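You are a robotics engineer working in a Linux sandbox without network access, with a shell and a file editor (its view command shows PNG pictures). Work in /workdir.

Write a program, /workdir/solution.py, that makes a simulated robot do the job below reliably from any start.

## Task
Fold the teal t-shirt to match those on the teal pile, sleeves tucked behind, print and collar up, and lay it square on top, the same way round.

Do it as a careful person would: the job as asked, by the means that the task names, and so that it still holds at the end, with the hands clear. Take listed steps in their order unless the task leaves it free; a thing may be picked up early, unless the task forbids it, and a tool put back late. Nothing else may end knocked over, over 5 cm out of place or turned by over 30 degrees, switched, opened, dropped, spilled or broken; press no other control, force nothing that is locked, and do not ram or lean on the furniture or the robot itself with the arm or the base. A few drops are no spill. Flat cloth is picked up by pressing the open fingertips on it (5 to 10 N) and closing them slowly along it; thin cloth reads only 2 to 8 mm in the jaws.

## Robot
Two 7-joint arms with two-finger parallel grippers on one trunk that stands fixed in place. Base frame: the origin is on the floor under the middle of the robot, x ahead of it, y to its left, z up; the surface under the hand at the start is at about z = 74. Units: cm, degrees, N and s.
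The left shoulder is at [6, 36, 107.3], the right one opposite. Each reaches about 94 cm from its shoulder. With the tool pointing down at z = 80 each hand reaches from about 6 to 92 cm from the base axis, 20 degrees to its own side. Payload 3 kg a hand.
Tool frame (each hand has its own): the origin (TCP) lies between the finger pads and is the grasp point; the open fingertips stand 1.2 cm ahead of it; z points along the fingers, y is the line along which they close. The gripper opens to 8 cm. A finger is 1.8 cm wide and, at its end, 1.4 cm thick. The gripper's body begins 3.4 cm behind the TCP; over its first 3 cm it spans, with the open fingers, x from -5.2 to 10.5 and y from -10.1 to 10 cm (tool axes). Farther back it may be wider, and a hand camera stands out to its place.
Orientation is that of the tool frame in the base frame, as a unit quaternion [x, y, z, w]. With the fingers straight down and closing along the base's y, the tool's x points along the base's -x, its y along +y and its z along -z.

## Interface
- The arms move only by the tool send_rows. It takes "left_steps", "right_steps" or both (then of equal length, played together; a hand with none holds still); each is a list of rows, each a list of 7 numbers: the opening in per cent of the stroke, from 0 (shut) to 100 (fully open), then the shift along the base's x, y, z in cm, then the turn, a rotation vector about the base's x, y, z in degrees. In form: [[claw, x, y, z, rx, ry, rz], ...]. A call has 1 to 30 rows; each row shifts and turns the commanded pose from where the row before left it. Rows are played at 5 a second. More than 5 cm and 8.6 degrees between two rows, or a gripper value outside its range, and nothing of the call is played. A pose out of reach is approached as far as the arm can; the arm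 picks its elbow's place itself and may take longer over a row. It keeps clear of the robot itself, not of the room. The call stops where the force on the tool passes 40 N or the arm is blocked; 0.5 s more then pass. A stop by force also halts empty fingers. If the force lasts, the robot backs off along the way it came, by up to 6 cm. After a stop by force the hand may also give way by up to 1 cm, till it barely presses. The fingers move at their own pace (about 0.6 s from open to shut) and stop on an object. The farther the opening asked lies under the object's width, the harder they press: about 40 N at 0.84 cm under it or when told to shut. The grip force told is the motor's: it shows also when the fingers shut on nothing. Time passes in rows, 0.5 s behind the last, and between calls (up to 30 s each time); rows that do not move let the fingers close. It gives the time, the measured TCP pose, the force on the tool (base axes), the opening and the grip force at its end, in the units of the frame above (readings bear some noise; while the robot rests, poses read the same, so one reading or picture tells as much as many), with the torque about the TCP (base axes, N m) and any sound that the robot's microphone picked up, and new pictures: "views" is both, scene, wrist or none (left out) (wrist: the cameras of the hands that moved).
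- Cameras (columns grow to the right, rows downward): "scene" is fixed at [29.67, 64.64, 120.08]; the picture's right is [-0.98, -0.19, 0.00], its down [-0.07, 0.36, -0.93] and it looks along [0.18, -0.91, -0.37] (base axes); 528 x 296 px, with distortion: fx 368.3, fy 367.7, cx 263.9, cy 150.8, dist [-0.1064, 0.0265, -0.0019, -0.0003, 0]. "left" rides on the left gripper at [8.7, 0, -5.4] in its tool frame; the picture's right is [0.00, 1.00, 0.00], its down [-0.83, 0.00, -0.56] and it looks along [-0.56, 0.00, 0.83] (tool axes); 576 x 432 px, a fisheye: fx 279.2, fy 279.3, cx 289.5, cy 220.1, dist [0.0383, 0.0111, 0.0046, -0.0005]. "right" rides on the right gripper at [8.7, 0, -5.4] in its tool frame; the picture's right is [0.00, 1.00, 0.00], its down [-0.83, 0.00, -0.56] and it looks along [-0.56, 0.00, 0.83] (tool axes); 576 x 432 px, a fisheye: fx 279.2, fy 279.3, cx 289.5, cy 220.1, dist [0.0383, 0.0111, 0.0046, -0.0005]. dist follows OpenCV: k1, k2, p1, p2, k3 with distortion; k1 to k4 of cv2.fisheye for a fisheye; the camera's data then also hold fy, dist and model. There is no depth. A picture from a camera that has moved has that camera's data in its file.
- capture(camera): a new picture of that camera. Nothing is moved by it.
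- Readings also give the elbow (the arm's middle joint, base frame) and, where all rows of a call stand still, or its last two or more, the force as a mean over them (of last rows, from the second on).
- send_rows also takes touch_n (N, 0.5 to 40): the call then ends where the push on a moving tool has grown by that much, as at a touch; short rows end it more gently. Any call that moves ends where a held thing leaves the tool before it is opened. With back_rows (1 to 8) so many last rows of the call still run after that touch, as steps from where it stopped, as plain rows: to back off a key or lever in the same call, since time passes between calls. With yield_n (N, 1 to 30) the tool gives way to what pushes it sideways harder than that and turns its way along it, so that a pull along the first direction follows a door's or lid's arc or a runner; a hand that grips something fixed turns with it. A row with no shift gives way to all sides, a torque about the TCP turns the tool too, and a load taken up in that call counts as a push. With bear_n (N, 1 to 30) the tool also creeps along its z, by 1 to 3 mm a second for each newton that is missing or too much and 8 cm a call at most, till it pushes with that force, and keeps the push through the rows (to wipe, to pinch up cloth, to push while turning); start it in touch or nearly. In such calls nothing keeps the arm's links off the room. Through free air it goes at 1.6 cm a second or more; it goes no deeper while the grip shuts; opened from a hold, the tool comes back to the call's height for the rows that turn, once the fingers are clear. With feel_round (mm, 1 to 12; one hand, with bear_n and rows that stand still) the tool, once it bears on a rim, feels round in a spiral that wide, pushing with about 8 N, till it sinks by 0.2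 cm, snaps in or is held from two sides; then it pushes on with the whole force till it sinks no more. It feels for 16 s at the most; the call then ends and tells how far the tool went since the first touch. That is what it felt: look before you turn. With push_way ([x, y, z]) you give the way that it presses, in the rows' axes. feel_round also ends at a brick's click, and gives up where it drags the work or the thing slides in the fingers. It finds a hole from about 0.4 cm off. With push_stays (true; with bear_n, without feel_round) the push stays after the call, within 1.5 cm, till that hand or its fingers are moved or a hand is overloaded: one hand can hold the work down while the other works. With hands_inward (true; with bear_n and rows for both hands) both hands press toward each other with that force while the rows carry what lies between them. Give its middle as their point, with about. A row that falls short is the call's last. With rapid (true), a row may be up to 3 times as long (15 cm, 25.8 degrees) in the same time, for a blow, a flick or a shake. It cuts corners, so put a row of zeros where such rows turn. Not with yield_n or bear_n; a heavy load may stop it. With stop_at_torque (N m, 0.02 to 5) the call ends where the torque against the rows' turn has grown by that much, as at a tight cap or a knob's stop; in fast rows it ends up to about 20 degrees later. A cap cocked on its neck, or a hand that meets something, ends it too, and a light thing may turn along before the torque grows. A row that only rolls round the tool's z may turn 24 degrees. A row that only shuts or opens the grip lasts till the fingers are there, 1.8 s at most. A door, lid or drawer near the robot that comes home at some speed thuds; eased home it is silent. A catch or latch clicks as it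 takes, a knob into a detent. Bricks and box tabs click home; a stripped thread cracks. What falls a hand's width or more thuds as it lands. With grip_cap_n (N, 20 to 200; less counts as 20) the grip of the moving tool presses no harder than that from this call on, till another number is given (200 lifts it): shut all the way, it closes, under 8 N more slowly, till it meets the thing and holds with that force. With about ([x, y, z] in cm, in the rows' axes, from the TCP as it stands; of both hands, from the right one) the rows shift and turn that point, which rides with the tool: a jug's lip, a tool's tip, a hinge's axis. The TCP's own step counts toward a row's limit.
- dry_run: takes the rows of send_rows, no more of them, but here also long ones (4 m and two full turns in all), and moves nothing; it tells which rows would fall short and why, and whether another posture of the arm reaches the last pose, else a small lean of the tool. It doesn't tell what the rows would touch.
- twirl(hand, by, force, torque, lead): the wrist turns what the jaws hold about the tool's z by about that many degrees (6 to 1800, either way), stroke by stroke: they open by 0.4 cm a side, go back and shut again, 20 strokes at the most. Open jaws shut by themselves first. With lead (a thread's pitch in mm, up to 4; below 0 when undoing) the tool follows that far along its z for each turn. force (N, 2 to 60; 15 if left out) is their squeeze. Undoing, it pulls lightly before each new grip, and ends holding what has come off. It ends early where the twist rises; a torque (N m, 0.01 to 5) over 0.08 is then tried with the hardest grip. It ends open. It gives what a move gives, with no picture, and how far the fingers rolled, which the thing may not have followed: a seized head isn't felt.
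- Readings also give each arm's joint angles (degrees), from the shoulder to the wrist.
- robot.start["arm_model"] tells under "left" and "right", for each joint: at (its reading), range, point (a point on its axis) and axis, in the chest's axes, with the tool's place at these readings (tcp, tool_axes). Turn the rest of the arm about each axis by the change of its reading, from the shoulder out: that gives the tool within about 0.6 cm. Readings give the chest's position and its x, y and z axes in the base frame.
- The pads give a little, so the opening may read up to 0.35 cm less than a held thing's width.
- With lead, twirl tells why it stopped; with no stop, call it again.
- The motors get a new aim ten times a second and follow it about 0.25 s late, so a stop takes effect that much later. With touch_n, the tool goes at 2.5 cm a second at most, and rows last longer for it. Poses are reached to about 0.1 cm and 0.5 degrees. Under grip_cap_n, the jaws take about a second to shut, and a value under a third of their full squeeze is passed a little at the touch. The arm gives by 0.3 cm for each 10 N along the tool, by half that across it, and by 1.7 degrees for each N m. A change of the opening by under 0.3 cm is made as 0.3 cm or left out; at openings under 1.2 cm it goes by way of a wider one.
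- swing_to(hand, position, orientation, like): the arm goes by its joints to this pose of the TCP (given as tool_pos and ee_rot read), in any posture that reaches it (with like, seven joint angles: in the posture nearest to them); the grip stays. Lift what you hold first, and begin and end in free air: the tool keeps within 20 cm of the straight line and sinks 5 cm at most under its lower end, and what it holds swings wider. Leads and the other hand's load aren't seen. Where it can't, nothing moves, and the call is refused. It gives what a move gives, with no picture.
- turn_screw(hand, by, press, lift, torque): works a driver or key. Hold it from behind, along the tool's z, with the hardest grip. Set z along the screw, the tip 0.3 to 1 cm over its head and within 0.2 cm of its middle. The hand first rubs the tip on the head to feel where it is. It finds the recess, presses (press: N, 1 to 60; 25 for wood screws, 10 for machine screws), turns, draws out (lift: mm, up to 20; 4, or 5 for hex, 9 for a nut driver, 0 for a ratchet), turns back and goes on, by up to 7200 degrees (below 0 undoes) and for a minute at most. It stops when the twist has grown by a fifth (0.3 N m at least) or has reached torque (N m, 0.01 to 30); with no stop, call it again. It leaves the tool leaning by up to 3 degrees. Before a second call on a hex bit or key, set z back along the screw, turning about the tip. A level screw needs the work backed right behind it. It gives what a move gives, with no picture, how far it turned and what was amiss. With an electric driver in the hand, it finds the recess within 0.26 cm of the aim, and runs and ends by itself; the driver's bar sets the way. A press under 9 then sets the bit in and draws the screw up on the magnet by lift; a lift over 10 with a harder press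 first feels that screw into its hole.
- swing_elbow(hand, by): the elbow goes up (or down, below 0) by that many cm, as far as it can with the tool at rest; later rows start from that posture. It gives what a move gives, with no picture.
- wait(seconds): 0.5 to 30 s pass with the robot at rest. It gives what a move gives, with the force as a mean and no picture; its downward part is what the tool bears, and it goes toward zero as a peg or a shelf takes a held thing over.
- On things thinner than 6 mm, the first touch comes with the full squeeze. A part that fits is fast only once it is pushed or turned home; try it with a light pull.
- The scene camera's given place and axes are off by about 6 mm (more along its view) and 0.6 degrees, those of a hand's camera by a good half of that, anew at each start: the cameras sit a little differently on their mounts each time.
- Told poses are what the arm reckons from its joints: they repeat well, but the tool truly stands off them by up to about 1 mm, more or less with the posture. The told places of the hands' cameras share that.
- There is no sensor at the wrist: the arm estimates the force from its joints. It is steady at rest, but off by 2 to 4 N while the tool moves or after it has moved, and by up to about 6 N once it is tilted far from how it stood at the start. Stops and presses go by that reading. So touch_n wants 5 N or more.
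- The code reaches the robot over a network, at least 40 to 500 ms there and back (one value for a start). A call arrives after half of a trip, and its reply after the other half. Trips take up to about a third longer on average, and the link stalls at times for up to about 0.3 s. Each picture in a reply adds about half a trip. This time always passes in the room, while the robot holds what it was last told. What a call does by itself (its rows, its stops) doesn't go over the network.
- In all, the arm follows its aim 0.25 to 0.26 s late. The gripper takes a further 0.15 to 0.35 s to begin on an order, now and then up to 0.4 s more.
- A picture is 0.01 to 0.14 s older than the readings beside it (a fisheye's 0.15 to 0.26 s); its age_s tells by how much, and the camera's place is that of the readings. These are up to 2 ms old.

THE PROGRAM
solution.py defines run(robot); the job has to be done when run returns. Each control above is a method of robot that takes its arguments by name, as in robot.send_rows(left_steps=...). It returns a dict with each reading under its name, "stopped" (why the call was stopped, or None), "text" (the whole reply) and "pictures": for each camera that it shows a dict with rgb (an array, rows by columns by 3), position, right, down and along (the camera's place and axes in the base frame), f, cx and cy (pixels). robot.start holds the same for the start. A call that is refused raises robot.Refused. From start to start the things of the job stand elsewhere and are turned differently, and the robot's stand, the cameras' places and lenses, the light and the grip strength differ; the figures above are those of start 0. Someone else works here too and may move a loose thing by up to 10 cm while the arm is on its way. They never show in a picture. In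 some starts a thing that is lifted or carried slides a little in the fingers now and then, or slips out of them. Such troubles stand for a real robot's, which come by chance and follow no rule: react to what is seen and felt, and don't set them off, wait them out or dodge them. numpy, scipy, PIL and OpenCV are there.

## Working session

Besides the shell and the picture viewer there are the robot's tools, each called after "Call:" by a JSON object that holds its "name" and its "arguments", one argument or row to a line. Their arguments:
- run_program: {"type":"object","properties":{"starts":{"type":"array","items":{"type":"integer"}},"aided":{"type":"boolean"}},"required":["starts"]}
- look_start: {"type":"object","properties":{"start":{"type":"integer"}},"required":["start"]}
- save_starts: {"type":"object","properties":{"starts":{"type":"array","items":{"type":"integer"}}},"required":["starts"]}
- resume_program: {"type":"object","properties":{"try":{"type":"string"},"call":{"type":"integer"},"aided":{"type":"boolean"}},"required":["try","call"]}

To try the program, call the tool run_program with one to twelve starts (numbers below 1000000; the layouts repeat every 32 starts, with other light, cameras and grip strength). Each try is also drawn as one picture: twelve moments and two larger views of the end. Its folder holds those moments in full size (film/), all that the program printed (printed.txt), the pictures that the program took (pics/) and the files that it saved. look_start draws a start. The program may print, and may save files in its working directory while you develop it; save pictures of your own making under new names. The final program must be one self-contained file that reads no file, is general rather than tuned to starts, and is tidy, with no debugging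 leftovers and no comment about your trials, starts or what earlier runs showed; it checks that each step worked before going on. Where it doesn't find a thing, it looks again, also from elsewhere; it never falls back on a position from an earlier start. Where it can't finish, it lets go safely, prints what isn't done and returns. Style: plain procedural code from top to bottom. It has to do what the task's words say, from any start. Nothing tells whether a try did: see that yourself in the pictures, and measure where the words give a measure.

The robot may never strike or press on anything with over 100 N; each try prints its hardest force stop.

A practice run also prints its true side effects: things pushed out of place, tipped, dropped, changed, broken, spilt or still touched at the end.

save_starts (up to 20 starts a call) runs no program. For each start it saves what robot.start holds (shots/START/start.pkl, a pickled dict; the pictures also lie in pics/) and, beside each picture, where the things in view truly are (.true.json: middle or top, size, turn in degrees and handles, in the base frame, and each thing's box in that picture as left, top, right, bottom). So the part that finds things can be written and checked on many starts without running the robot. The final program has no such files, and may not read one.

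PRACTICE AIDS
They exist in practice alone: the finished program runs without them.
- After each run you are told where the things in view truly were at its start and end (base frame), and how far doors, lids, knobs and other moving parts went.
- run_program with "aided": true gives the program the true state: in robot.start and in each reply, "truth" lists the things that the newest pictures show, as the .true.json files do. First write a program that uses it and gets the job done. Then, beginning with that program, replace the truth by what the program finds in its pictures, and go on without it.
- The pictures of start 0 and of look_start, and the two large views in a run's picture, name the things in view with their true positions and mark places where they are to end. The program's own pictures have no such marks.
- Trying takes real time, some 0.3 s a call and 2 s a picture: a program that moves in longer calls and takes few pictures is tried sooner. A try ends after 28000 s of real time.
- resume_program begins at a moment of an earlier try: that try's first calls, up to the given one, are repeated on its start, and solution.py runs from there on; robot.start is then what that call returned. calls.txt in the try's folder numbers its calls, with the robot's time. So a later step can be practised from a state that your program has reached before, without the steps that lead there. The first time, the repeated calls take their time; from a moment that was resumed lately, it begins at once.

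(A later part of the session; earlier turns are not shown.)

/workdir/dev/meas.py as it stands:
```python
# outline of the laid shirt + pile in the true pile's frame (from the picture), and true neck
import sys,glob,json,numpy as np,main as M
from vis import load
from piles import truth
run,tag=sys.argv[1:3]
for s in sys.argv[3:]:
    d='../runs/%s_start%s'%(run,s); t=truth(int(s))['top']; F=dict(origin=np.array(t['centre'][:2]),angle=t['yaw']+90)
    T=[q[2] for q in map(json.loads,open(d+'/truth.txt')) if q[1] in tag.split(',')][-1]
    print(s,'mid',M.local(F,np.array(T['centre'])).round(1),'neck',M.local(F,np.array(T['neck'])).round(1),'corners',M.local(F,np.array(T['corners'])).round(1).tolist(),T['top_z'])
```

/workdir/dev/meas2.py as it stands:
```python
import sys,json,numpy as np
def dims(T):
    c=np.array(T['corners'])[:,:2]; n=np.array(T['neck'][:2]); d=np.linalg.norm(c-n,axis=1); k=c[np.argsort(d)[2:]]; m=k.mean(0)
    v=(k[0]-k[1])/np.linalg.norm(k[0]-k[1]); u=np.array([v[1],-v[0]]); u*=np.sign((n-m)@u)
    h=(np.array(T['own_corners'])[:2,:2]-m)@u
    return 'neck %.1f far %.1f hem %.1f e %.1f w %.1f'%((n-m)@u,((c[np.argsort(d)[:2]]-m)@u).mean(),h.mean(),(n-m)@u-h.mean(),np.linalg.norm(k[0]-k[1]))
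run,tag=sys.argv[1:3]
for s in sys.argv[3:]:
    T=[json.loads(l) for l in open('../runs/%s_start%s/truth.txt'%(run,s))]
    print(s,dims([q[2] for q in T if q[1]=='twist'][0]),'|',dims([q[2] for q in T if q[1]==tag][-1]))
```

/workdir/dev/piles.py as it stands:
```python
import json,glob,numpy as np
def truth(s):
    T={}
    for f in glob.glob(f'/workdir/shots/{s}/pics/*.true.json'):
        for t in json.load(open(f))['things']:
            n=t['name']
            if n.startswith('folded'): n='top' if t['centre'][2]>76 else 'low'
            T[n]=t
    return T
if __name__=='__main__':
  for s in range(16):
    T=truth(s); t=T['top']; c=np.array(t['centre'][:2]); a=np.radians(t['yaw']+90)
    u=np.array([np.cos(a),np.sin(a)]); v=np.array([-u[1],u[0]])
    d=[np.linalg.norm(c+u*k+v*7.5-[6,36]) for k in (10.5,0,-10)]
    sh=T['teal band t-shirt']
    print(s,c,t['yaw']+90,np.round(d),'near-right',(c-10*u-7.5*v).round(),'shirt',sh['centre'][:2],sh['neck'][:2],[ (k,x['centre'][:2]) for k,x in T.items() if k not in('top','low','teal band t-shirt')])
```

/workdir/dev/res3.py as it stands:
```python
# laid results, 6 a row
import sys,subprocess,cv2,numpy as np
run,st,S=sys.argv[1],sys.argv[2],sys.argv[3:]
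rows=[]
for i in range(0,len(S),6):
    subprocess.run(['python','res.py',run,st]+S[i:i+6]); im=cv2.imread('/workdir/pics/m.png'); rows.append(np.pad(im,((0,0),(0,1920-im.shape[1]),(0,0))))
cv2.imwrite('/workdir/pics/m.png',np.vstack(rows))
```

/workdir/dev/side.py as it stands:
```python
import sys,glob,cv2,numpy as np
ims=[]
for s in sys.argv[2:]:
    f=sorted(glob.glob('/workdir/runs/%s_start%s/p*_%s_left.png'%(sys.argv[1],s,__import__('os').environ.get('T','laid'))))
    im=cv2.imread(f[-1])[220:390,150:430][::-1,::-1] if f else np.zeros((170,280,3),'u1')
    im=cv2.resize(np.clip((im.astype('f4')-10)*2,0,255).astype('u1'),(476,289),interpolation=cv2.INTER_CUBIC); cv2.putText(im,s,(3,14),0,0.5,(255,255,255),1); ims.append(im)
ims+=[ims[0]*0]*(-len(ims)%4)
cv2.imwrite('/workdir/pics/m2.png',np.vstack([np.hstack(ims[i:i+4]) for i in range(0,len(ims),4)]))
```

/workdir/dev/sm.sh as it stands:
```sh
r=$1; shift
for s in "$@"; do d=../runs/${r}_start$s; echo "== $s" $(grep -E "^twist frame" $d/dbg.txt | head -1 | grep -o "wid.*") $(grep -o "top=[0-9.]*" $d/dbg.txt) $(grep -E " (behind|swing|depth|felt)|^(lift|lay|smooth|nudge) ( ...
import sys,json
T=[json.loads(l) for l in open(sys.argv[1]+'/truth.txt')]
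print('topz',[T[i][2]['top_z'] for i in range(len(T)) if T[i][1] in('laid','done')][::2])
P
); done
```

```bash
cd /workdir/dev; S="8 4 15 12 10 13 11 6 0 2 3 14"; bash sm.sh 023 $S; python meas2.py 023 done $S; python meas.py 023 laid,done $S; python res3.py 023 laid,done $S; T=done python side.py 023 $S
```

```text
== 8 wid=18.9 len=25.1 top=78.2 felt 77.7 78.09 depth 7.6 pinch l0.90 r0.76 ok print 0.8 -0.2 1.5 print 5.8 -0.1 -16.5 print 5.8 -0.1 -16.5 print 5.6 0.0 -16.5 print 5.6 0.1 -15.0 topz [81.7]
== 4 wid=19.2 len=24.0 top=78.1 felt 78.3 78.01 depth 6.9 pinch l0.85 r0.85 ok print -0.8 -0.4 1.5 print 4.0 -0.4 -13.5 print 4.0 -0.4 -13.5 print 2.6 -0.0 -9.0 print 1.8 -0.0 -7.5 topz [82.6, 81.8]
== 15 wid=18.9 len=24.3 top=78.0 felt 77.7 77.93 depth 7.0 pinch l0.88 r0.99 ok print -0.2 -0.2 1.5 print 0.6 -0.4 1.5 print 0.6 -0.4 1.5 topz [81.8, 81.8]
== 12 wid=18.4 len=23.8 top=78.6 felt 78.1 78.53 depth 6.2 pinch l0.87 r0.85 ok print -0.6 0.6 0.0 print 0.0 -1.0 1.5 print 0.0 -1.0 1.5 topz [82.3, 82.3]
== 10 wid=18.1 len=24.9 top=79.0 felt 78.5 78.91 depth 7.5 pinch l0.90 r0.92 ok print -0.4 0.8 1.5 print 1.0 -0.7 3.0 print 1.0 -0.7 3.0 topz [82.8, 81.6]
== 13 wid=18.6 len=23.9 top=78.6 felt 78.1 78.51 depth 6.7 pinch l0.84 r0.81 ok swing 13.999999999999998 print -0.2 0.6 3.0 print 2.1 -1.0 -4.5 print 2.1 -1.0 -4.5 print 1.6 -0.5 -4.5 topz [82.2, 81.8]
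== 11 wid=18.8 len=24.4 top=78.1 felt 78.1 77.98 depth 7.2 pinch l1.11 r1.13 ok print -0.0 0.2 1.5 print 1.4 0.2 0.0 print 1.4 0.2 0.0 topz [82.0, 82.0]
== 6 wid=18.4 len=23.9 top=78.7 felt 78.3 78.55 depth 5.3 pinch l0.69 r0.74 ok print 0.2 0.6 1.5 print 0.0 0.4 0.0 print 0.2 0.4 1.5 topz [82.1, 82.1]
== 0 wid=18.7 len=24.6 top=78.2 felt 78.3 78.11 depth 7.5 pinch l0.87 r0.86 ok print 0.2 -0.2 1.5 print 0.8 0.2 1.5 print 0.8 0.2 1.5 topz [82.0, 81.4]
== 2 wid=19.3 len=23.4 top=78.2 felt 78.1 78.07 depth 5.0 pinch l0.81 r0.84 ok print 0.2 0.0 1.5 print -0.4 0.6 1.5 print -0.4 0.6 1.5 topz [82.0, 82.0]
== 3 wid=18.3 len=24.0 top=78.3 felt 78.5 78.16 depth 6.6 pinch l0.79 r0.88 ok print 0.2 -0.2 0.0 print 0.2 -0.4 0.0 print 0.2 -0.4 0.0 topz [82.0, 82.0]
== 14 wid=18.6 len=23.8 top=78.1 felt 78.3 77.96 depth 5.8 pinch l0.69 r0.87 ok print -0.6 -0.2 1.5 print 0.6 1.2 0.0 print 0.6 1.2 -1.5 topz [82.0, 82.0]
8 mid [2.9 0.9] neck [12.3 -1.6] corners [[-9.2, -5.6], [11.2, -10.6], [16.1, 5.4], [-3.7, 12.7]] 81.7
4 mid [0.4 1.3] neck [11.3 -1. ] corners [[-10.0, -7.2], [8.7, -9.7], [11.4, 8.1], [-6.9, 12.2]] 81.8
15 mid [-1.2 -0.3] neck [ 9.4 -1.2] corners [[-9.3, -10.2], [9.7, -8.1], [7.3, 9.6], [-11.1, 8.8]] 81.8
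12 mid [-1.2 -0.8] neck [ 9.8 -0.5] corners [[-9.3, 7.9], [-10.3, -10.4], [9.5, -8.4], [7.5, 8.4]] 82.3
10 mid [-0.3 -0.2] neck [ 9.9 -1.3] corners [[-9.7, 8.7], [-10.2, -9.1], [10.5, -8.9], [9.2, 8.0]] 81.6
13 mid [ 0.4 -0.2] neck [10.4 -2.2] corners [[-8.5, 9.8], [-8.9, -9.2], [10.1, -9.0], [11.0, 8.5]] 81.8
11 mid [-0.4  0.2] neck [11.   0.1] corners [[-9.5, 9.5], [-10.1, -9.3], [10.3, -8.0], [10.7, 7.8]] 82.0
6 mid [-0.7  0.7] neck [9.8 1.7] corners [[-9.1, 9.3], [-9.8, -8.0], [9.7, -7.9], [10.2, 8.5]] 82.1
0 mid [-0.6  0.5] neck [10.1 -0. ] corners [[-10.2, 9.5], [-10.0, -9.1], [10.2, -7.0], [8.7, 9.9]] 81.4
2 mid [-1.   0.6] neck [8.7 0.6] corners [[-9.5, -8.0], [9.4, -8.9], [10.4, 8.3], [-10.1, 9.9]] 82.0
3 mid [-1.3 -0.2] neck [ 9.5 -0.8] corners [[-11.2, -9.5], [9.2, -8.8], [8.1, 9.4], [-10.7, 8.4]] 82.0
14 mid [-0.5  1. ] neck [10.   1.8] corners [[-9.1, 10.2], [-9.5, -8.0], [9.6, -7.3], [10.4, 9.0]] 82.0
8 lay IndexError('list index out of range')Traceback (most recent call last):
  File "/workdir/dev/meas2.py", line 10, in <module>
    print(s,dims([q[2] for q in T if q[1]=='twist'][0]),'|',dims([q[2] for q in T if q[1]==tag][-1]))
                                                                 ~~~~~~~~~~~~~~~~~~~~~~~~~~~~~~^^^^
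IndexError: list index out of range
```

```bash
cd /workdir/dev; S="4 15 12 10 13 11 6 0 2 3 14"; python res3.py 023 laid,done $S; T=done python side.py 023 $S; python - <<'P'
import json
for s in [8,4,15,12,10,13,11,6,0,2,3,14]:
    L=[json.loads(l) for l in open('../runs/023_start%d/log.jsonl'%s)]
    for d in L:
        if d['kw'].get('bear_n')==6 and d['tag']=='start':
            print(s,d['right_tool_pos'],d['right_wrist_force'],d['text'][:0], L[d['n']-1]['right_wrist_force'], L[d['n']-1]['right_tool_pos'])
P
cat piles.py | head -30
```

```text
8 [42.71, -36.97, 79.29] [-1.2, 1.3, 6.5]  [-1.4, 0.4, 1.8] [42.68, -36.96, 80.05]
4 [51.9, -34.61, 79.21] [-0.2, -1.0, 2.7]  [-0.2, 0.4, -0.1] [51.97, -34.62, 80.75]
15 [43.93, -34.49, 79.13] [-0.3, -1.4, 0.4]  [-0.2, -0.9, 0.2] [43.95, -34.51, 80.12]
12 [43.82, -39.97, 79.73] [0.2, 0.5, 1.2]  [0.5, 0.7, 3.2] [43.84, -39.97, 80.47]
10 [38.65, -36.85, 80.11] [-0.6, -1.1, -0.2]  [2.3, 0.1, 1.2] [38.62, -36.87, 80.83]
13 [52.15, -49.93, 79.71] [0.2, -1.9, 1.4]  [-0.4, -1.4, 2.0] [52.09, -49.92, 80.53]
11 [43.78, -37.9, 79.18] [-1.8, -0.4, 7.4]  [1.8, 0.5, 0.0] [43.74, -37.91, 80.46]
6 [51.89, -35.36, 79.75] [1.0, 0.0, 2.1]  [-0.4, -0.5, 2.4] [51.87, -35.36, 80.59]
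0 [47.67, -47.24, 79.31] [1.8, -0.2, 1.5]  [1.7, -1.1, -0.6] [47.68, -47.23, 80.73]
2 [43.82, -41.81, 79.27] [-0.9, 0.3, 1.3]  [-0.7, -0.3, 0.7] [43.87, -41.81, 80.51]
3 [43.13, -37.9, 79.36] [0.1, -0.8, 0.8]  [-1.5, -0.2, 0.3] [43.16, -37.87, 80.86]
14 [39.68, -38.68, 79.16] [-4.6, -0.5, 7.8]  [-1.7, -0.8, -0.4] [39.72, -38.62, 80.68]
import json,glob,numpy as np
def truth(s):
    T={}
    for f in glob.glob(f'/workdir/shots/{s}/pics/*.true.json'):
        for t in json.load(open(f))['things']:
            n=t['name']
            if n.startswith('folded'): n='top' if t['centre'][2]>76 else 'low'
            T[n]=t
    return T
if __name__=='__main__':
  for s in range(16):
    T=truth(s); t=T['top']; c=np.array(t['centre'][:2]); a=np.radians(t['yaw']+90)
    u=np.array([np.cos(a),np.sin(a)]); v=np.array([-u[1],u[0]])
    d=[np.linalg.norm(c+u*k+v*7.5-[6,36]) for k in (10.5,0,-10)]
    sh=T['teal band t-shirt']
    print(s,c,t['yaw']+90,np.round(d),'near-right',(c-10*u-7.5*v).round(),'shirt',sh['centre'][:2],sh['neck'][:2],[ (k,x['centre'][:2]) for k,x in T.items() if k not in('top','low','teal band t-shirt')])
```

View /workdir/pics/m.png

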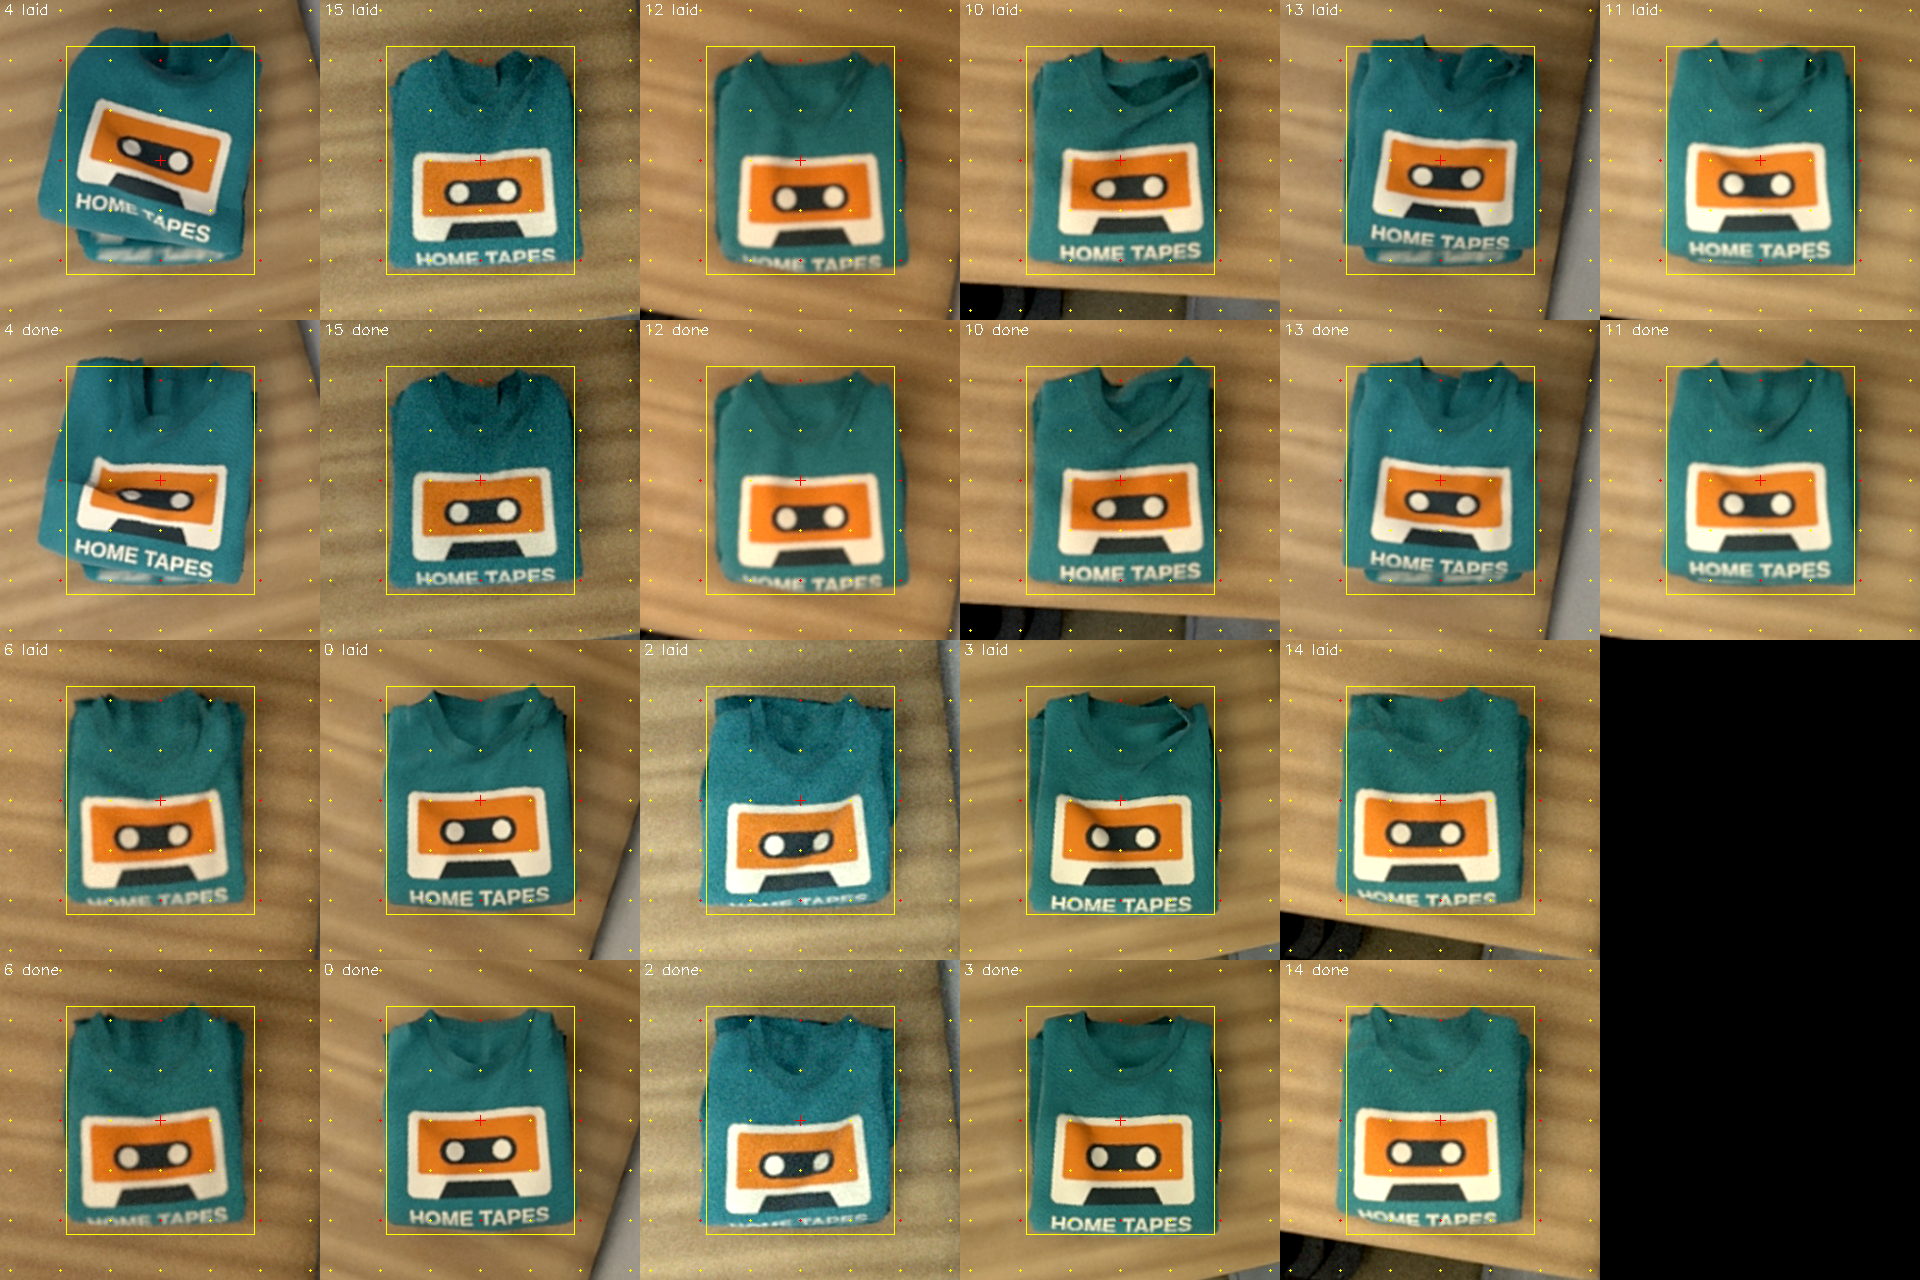

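View /workdir/pics/m2.png

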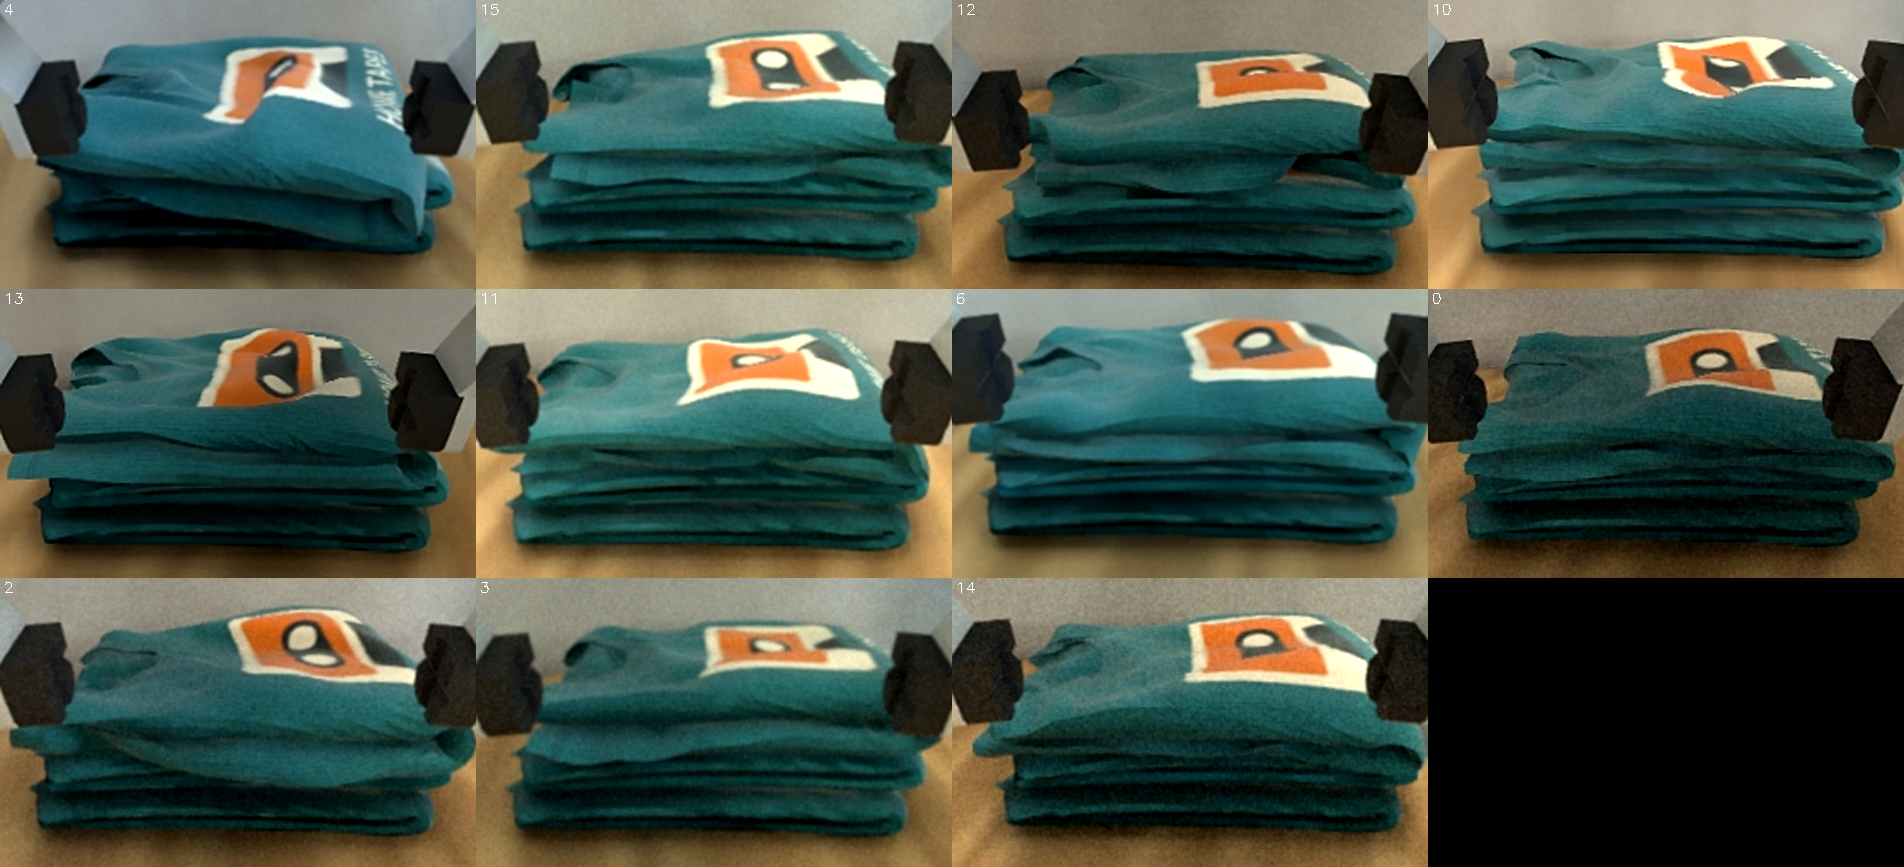

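```bash
cd /workdir/dev; sed -n 420,470p main.py; cat /tmp/t/t2.py; cat /tmp/t/t3.py; cat fake.py
```

```text
    return [changed(pose, onward * s + [0, 0, z], opening) for s, z in stations]


# ---------------------------------------------------------------- the steps

def overhang(frame, side, line):
    """For each hand, the point (u, v) of the side's edge that it has to fold over v = line."""
    far, near = HANDS[::side]
    p = local(frame, frame['outline'])
    upper = p[p[:, 0] > frame['length'] * 0.55]
    tip = upper[np.argmax(side * upper[:, 1])]
    edges = {near: (V['un'], side_at(frame, V['un'], side)), far: (tip[0] + V['du'], tip[1])}
    return {hand: edge for hand, edge in edges.items() if side * (edge[1] - line) > 2.2}


def fold_side(robot, frame, side, line, edges):
    """Folds a side over v = line: one hand takes the hem's corner, the other the sleeve's tip."""
    near = HANDS[::side][1]
    outward = way(frame, 0, side)
    spots = {hand: (at(frame, *edge, TABLE + 0.3), frame['angle'], 0, *V['near' if hand == near else 'far']) for hand, edge in edges.items()}
    offsets = grasp(robot, frame['outline'], spots, outward)
    paths = {}
    for hand in edges:
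        slack, height, roll = (V['fn'], V['zn'], 0) if hand == near else (V['ff'], V['zf'] + 0.4 * (side < 0), side * V['roll'])
        end = changed(aim[hand], way(frame, 0, 2 * (line + side * slack - local(frame, aim[hand][:3] - offsets[hand])[1])) + [0, 0, height])
        end[3:6] = frame['angle'], V['fp'] * (hand != near), roll
        end[3:6] = within_reach(hand, changed(end, -outward * (V['sweep'] + 0.3)), (0, 0, 1))[3:6]
        paths[hand] = arc(aim[hand], end, V['k'], 20) + release_path(end, -outward, V['open'], V['sweep'])
    play(robot, paths)
    plans = {}
    for hand in edges:
        if hand == near:
            plans[hand] = [changed(aim[hand], -outward * 6), changed(aim[hand], [2, 0, 2] - outward * 14), LOOKOUT[hand]]
        else:
            up = changed(aim[hand], [0, 0, 8])
            plans[hand] = [up, np.r_[up[:3] + [-4, 0, 14] + outward * 30, frame['angle'], 0, 0, 8], LOOKOUT[hand]]
    move(robot, plans)


def fold_sides(robot, pile):
    """Folds both sides in, each measured from the opposite edge. Gives the strip's frame."""
    outline = look_at_shirt(robot, TABLE + 0.3)
    frame = fit_frame(outline, shirt_angle(outline), (0.05, 0.48))
    width = pile['width'] + 0.3
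    for side, part, line in ((1, (0.05, 0.48), (frame['width'] + width) / 2 + 0.55), (-1, (0.1, 0.8), -width)):
        for _ in range(5):
            frame = fit_frame(outline, frame['angle'], part, share=(1 - side) / 2)
            edges = overhang(frame, side, line)
            if not edges:
                break
            attempt(robot, fold_side, frame, side, line, edges)
import sys; sys.path[:0]=['/workdir','/workdir/dev']
import solution as S, numpy as np
import fake
r=fake.Fake(); r.wall=-59; S.note(r.rd())
pile=fake.rect([33,-37],0,21.5,18); pile.update(top=78.2,back=84,wall=-59,picture=0)
S.look_at_pile=lambda *a:dict(pile); S.print_offset=lambda *a:np.array([1.9,1.6,7.]); S.offset_seen=lambda *a:np.zeros(3); S.tealness_over=lambda *a:np.zeros((9,9))
p=fake.rect([76,-5],-180,22.7,18.6)
S.put_on_pile(r,p,dict(length=43.5),pile); S.tidy(r,pile); print('ok')
import sys; sys.path[:0]=['/workdir','/workdir/dev']
import solution as S, numpy as np, fake
r=fake.Fake(); r.wall=-59; S.note(r.rd())
pile=fake.rect([33,-37],0,21.5,18)
S.find_walls=lambda p:(84,-59); S.teal_outlines=lambda *a:[]; S.look_at_pile=lambda *a:dict(pile); S.pile_height=lambda *a:77.5
print(S.survey(r).keys())
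import sys,json,glob
from sim import *
import main as M
from t_k3 import cl
class Fake:
    class Refused(Exception): pass
    def __init__(s):
        s.q={h:track(h,[8,-12,4,115,0,92,12],M.LOOKOUT[h],30)[0] for h in M.HANDS}; s.rec={}; s.tag='x'
    def rd(s):
        d={}
        for h in M.HANDS:
            T=frames(h,s.q[h])[7]; d[h+'_tool_pos']=T[:3,3]; d[h+'_ee_rot']=Rot.from_matrix(T[:3,:3]).as_quat(); d[h+'_grip_width']=0.5
        a,hh,y=cl(s.q['left'],s.q['right']); m=[(np.minimum(s.q[h]-LIM[:,0],LIM[:,1]-s.q[h])+[0,0,0,15,0,0,0]) for h in M.HANDS]
        s.rec.setdefault(s.tag,[]).append([a,hh,y-s.wall,m[0].min(),m[1].min(),m[0].argmin()+1,m[1].argmin()+1,min(abs(s.q[h][5]) for h in M.HANDS),max(s.err,0)]); s.err=0
        d['pictures']={'left':0,'right':0}; return d
    err=0
    def send_rows(s,**k):
        n=len(k.get('left_steps') or k['right_steps']); cur={}
        for h in M.HANDS:
            T=frames(h,s.q[h])[7]; cur[h]=[T[:3,3],Rot.from_matrix(T[:3,:3])]
        for i in range(n):
            for h in M.HANDS:
                if h+'_steps' not in k: continue
                r=np.array(k[h+'_steps'][i]); assert np.linalg.norm(r[1:4])<5 and np.linalg.norm(r[4:])<8.6,(s.tag,r)
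                c=cur[h]; c[0]=c[0]+r[1:4]; c[1]=Rot.from_rotvec(r[4:],degrees=True)*c[1]
                P=np.r_[c[0]+c[1].apply([0,0,1.2]),(c[1]*M.DOWN.inv()).as_euler('ZYX',degrees=True),0]
                s.q[h],e=track(h,s.q[h],P,6); s.err=max(s.err,e)
            if i%2: s.rd()
        return s.rd()
    def swing_to(s,hand,position,orientation,like):
        R=Rot.from_quat(orientation); P=np.r_[position+R.apply([0,0,1.2]),(R*M.DOWN.inv()).as_euler('ZYX',degrees=True),0]
        s.q[hand],s.err=track(hand,like,P,40,np.array(like,float)); return s.rd()
def poly(f,pts):
    e=np.linspace(0,1,120)[:,None]; c=[M.at(f,*p,0)[:2] for p in pts]
    f['outline']=np.vstack([p+(q-p)*e for p,q in zip(c,c[1:]+c[:1])]).astype('f4'); return f
def rect(o,a,L,W): return poly(dict(origin=np.array(o,float),angle=a,length=L,width=W),((0,W/2),(L,W/2),(L,-W/2),(0,-W/2)))
M.tealness_over=lambda *a:np.zeros((9,9)); M.dbg=lambda *a:0; M.print_offset=lambda *a:9*M.V.get('back',0); R=[0]; _ll=M.laying_line
def ll(*a):
    R[0].tag='lay'; l=_ll(*a); R[0].swing=l['angle']-a[0]['angle']; return l
M.laying_line=ll
M.offset_seen=lambda *a:np.zeros(3)
LAY={0:((29.4,-1.6),8.3,(47.7,-47.4,18,-64)),1:((34.4,7),-6.5,(50.7,-40.5,25,-59.3)),4:((37.1,18),-17.4,(51.9,-34.7,-16,-54.2)),5:((33.5,-2.5),14.4,(40.5,-34.1,-2,-59.3)),
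8:((31.5,5.5),-10,(42.8,-37,-24,-59)),10:((31.2,11.5),-12.3,(38.8,-37,4,-59.2)),12:((25.6,4.5),1.7,(43.9,-39.9,11,-59.3)),13:((29.9,.9),-.7,(52,-49.9,10,-64.3)),
9:((27.7,-1.6),-1,(39.2,-33.1,7,-59.3)),6:((25.7,6.3),-1.7,(52.2,-35.4,6,-54.2)),2:((32,5.4),-8.8,(44,-42.3,-7,-59.3)),3:((31.4,.7),14.6,(43.5,-38.2,-13,-59.3))}
def go(k,stages):
    o,a,(px,py,pa,wall)=LAY[k]; r=Fake(); r.wall=wall; M.aim.clear(); M.note(r.rd())
    pile=rect(np.array([px,py])-10.7*M.axes(pa)[0],pa,21.5,18); pile.update(top=78.2,back=89 if k in(4,13) else 84,wall=wall)
    f=dict(origin=np.array(o),angle=a,length=44)
    try:
        for side in (1,-1):
            r.tag='side%d'%side; far,near=M.HANDS[::side]
            if 's' in stages: M.fold_side(r,poly(f,((0,0),(1,1),(1,0))),side,side*9.2,{near:(2.2,side*16.4),far:(34,side*25)})
        r.tag='half'
        if 'h' in stages: M.fold_hem(r,rect(o,a,43.5,18.3),pile)
        goal=np.array([M.V['gx'],max(-6,py+32)]); r.tag='twist'
        if 't' in stages: M.turn_packet(r,rect(M.at(f,21,0,0)[:2],a,21.7,18.5),goal)
        if 'l' in stages:
            p=rect(goal+[10,0],-180,21.7,18.6); M.shoulder_line=lambda *a:20.
            r.tag='look'; M.move(r,{'right':[np.r_[px+6,max(py,wall+13),108,0,22,0,8]]}); r.tag='lift'; R[0]=r; M.lay_packet(r,p,pile,M.V.get('depth',4.2)); r.tag='smooth'; M.smooth(r,pile); r.tag='view'; p=np.r_[M.at(pile,11,17,84),-90+pa,-15,0,8]; M.move(r,{'right':[M.changed(M.LOOKOUT['right'],[0,-8,0])]}); M.move(r,{'left':[M.changed(p,[0,12,14]),p]})
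    except M.Trouble as e: print(e)
    out='%2d'%k
    if M.V.get('ts') and k in M.V['ts']: out+='\n'+'\n'.join(' '.join('%.0f'%x[0] for x in v) for v in r.rec.values())+'\n'
    for t,v in r.rec.items():
        if t in('x','look'): continue
        v=np.array(v); i,j=v[:,3].argmin(),v[:,4].argmin()
        out+=' |%s a%.1f@%d%% h%.1f w%.0f L%d:%.0f R%d:%.0f s%.0f%s'%(t,v[:,0].min(),100*v[:,0].argmin()/len(v),v[:,1].min(),v[:,2].min(),v[i,5],v[i,3],v[j,6],v[j,4],v[:,7].min(),' ERR%.1f'%v[:,8].max() if v[:,8].max()>.2 else '')
    if M.V.get('short'): return '%2d:'%k+'/'.join('%.1f'%np.min(np.array(v)[:,0]) for t,v in r.rec.items() if t!='x')+' w%.0f'%min(np.min(np.array(v)[:,2]) for v in r.rec.values())+' m%.0f'%min(np.min(np.array(v)[:,3:5]) for v in r.rec.values())
    if 'l' in stages: out+=' swing %d'%r.swing
    return out
if __name__=='__main__':
    from multiprocessing import Pool
    for v in sys.argv[2:] or ['{}']:
        M.V.update(eval(v)); print(v)
        print(('  ' if M.V.get('short') else '\n').join(Pool(2).starmap(go,[(k,sys.argv[1]) for k in LAY])))
```

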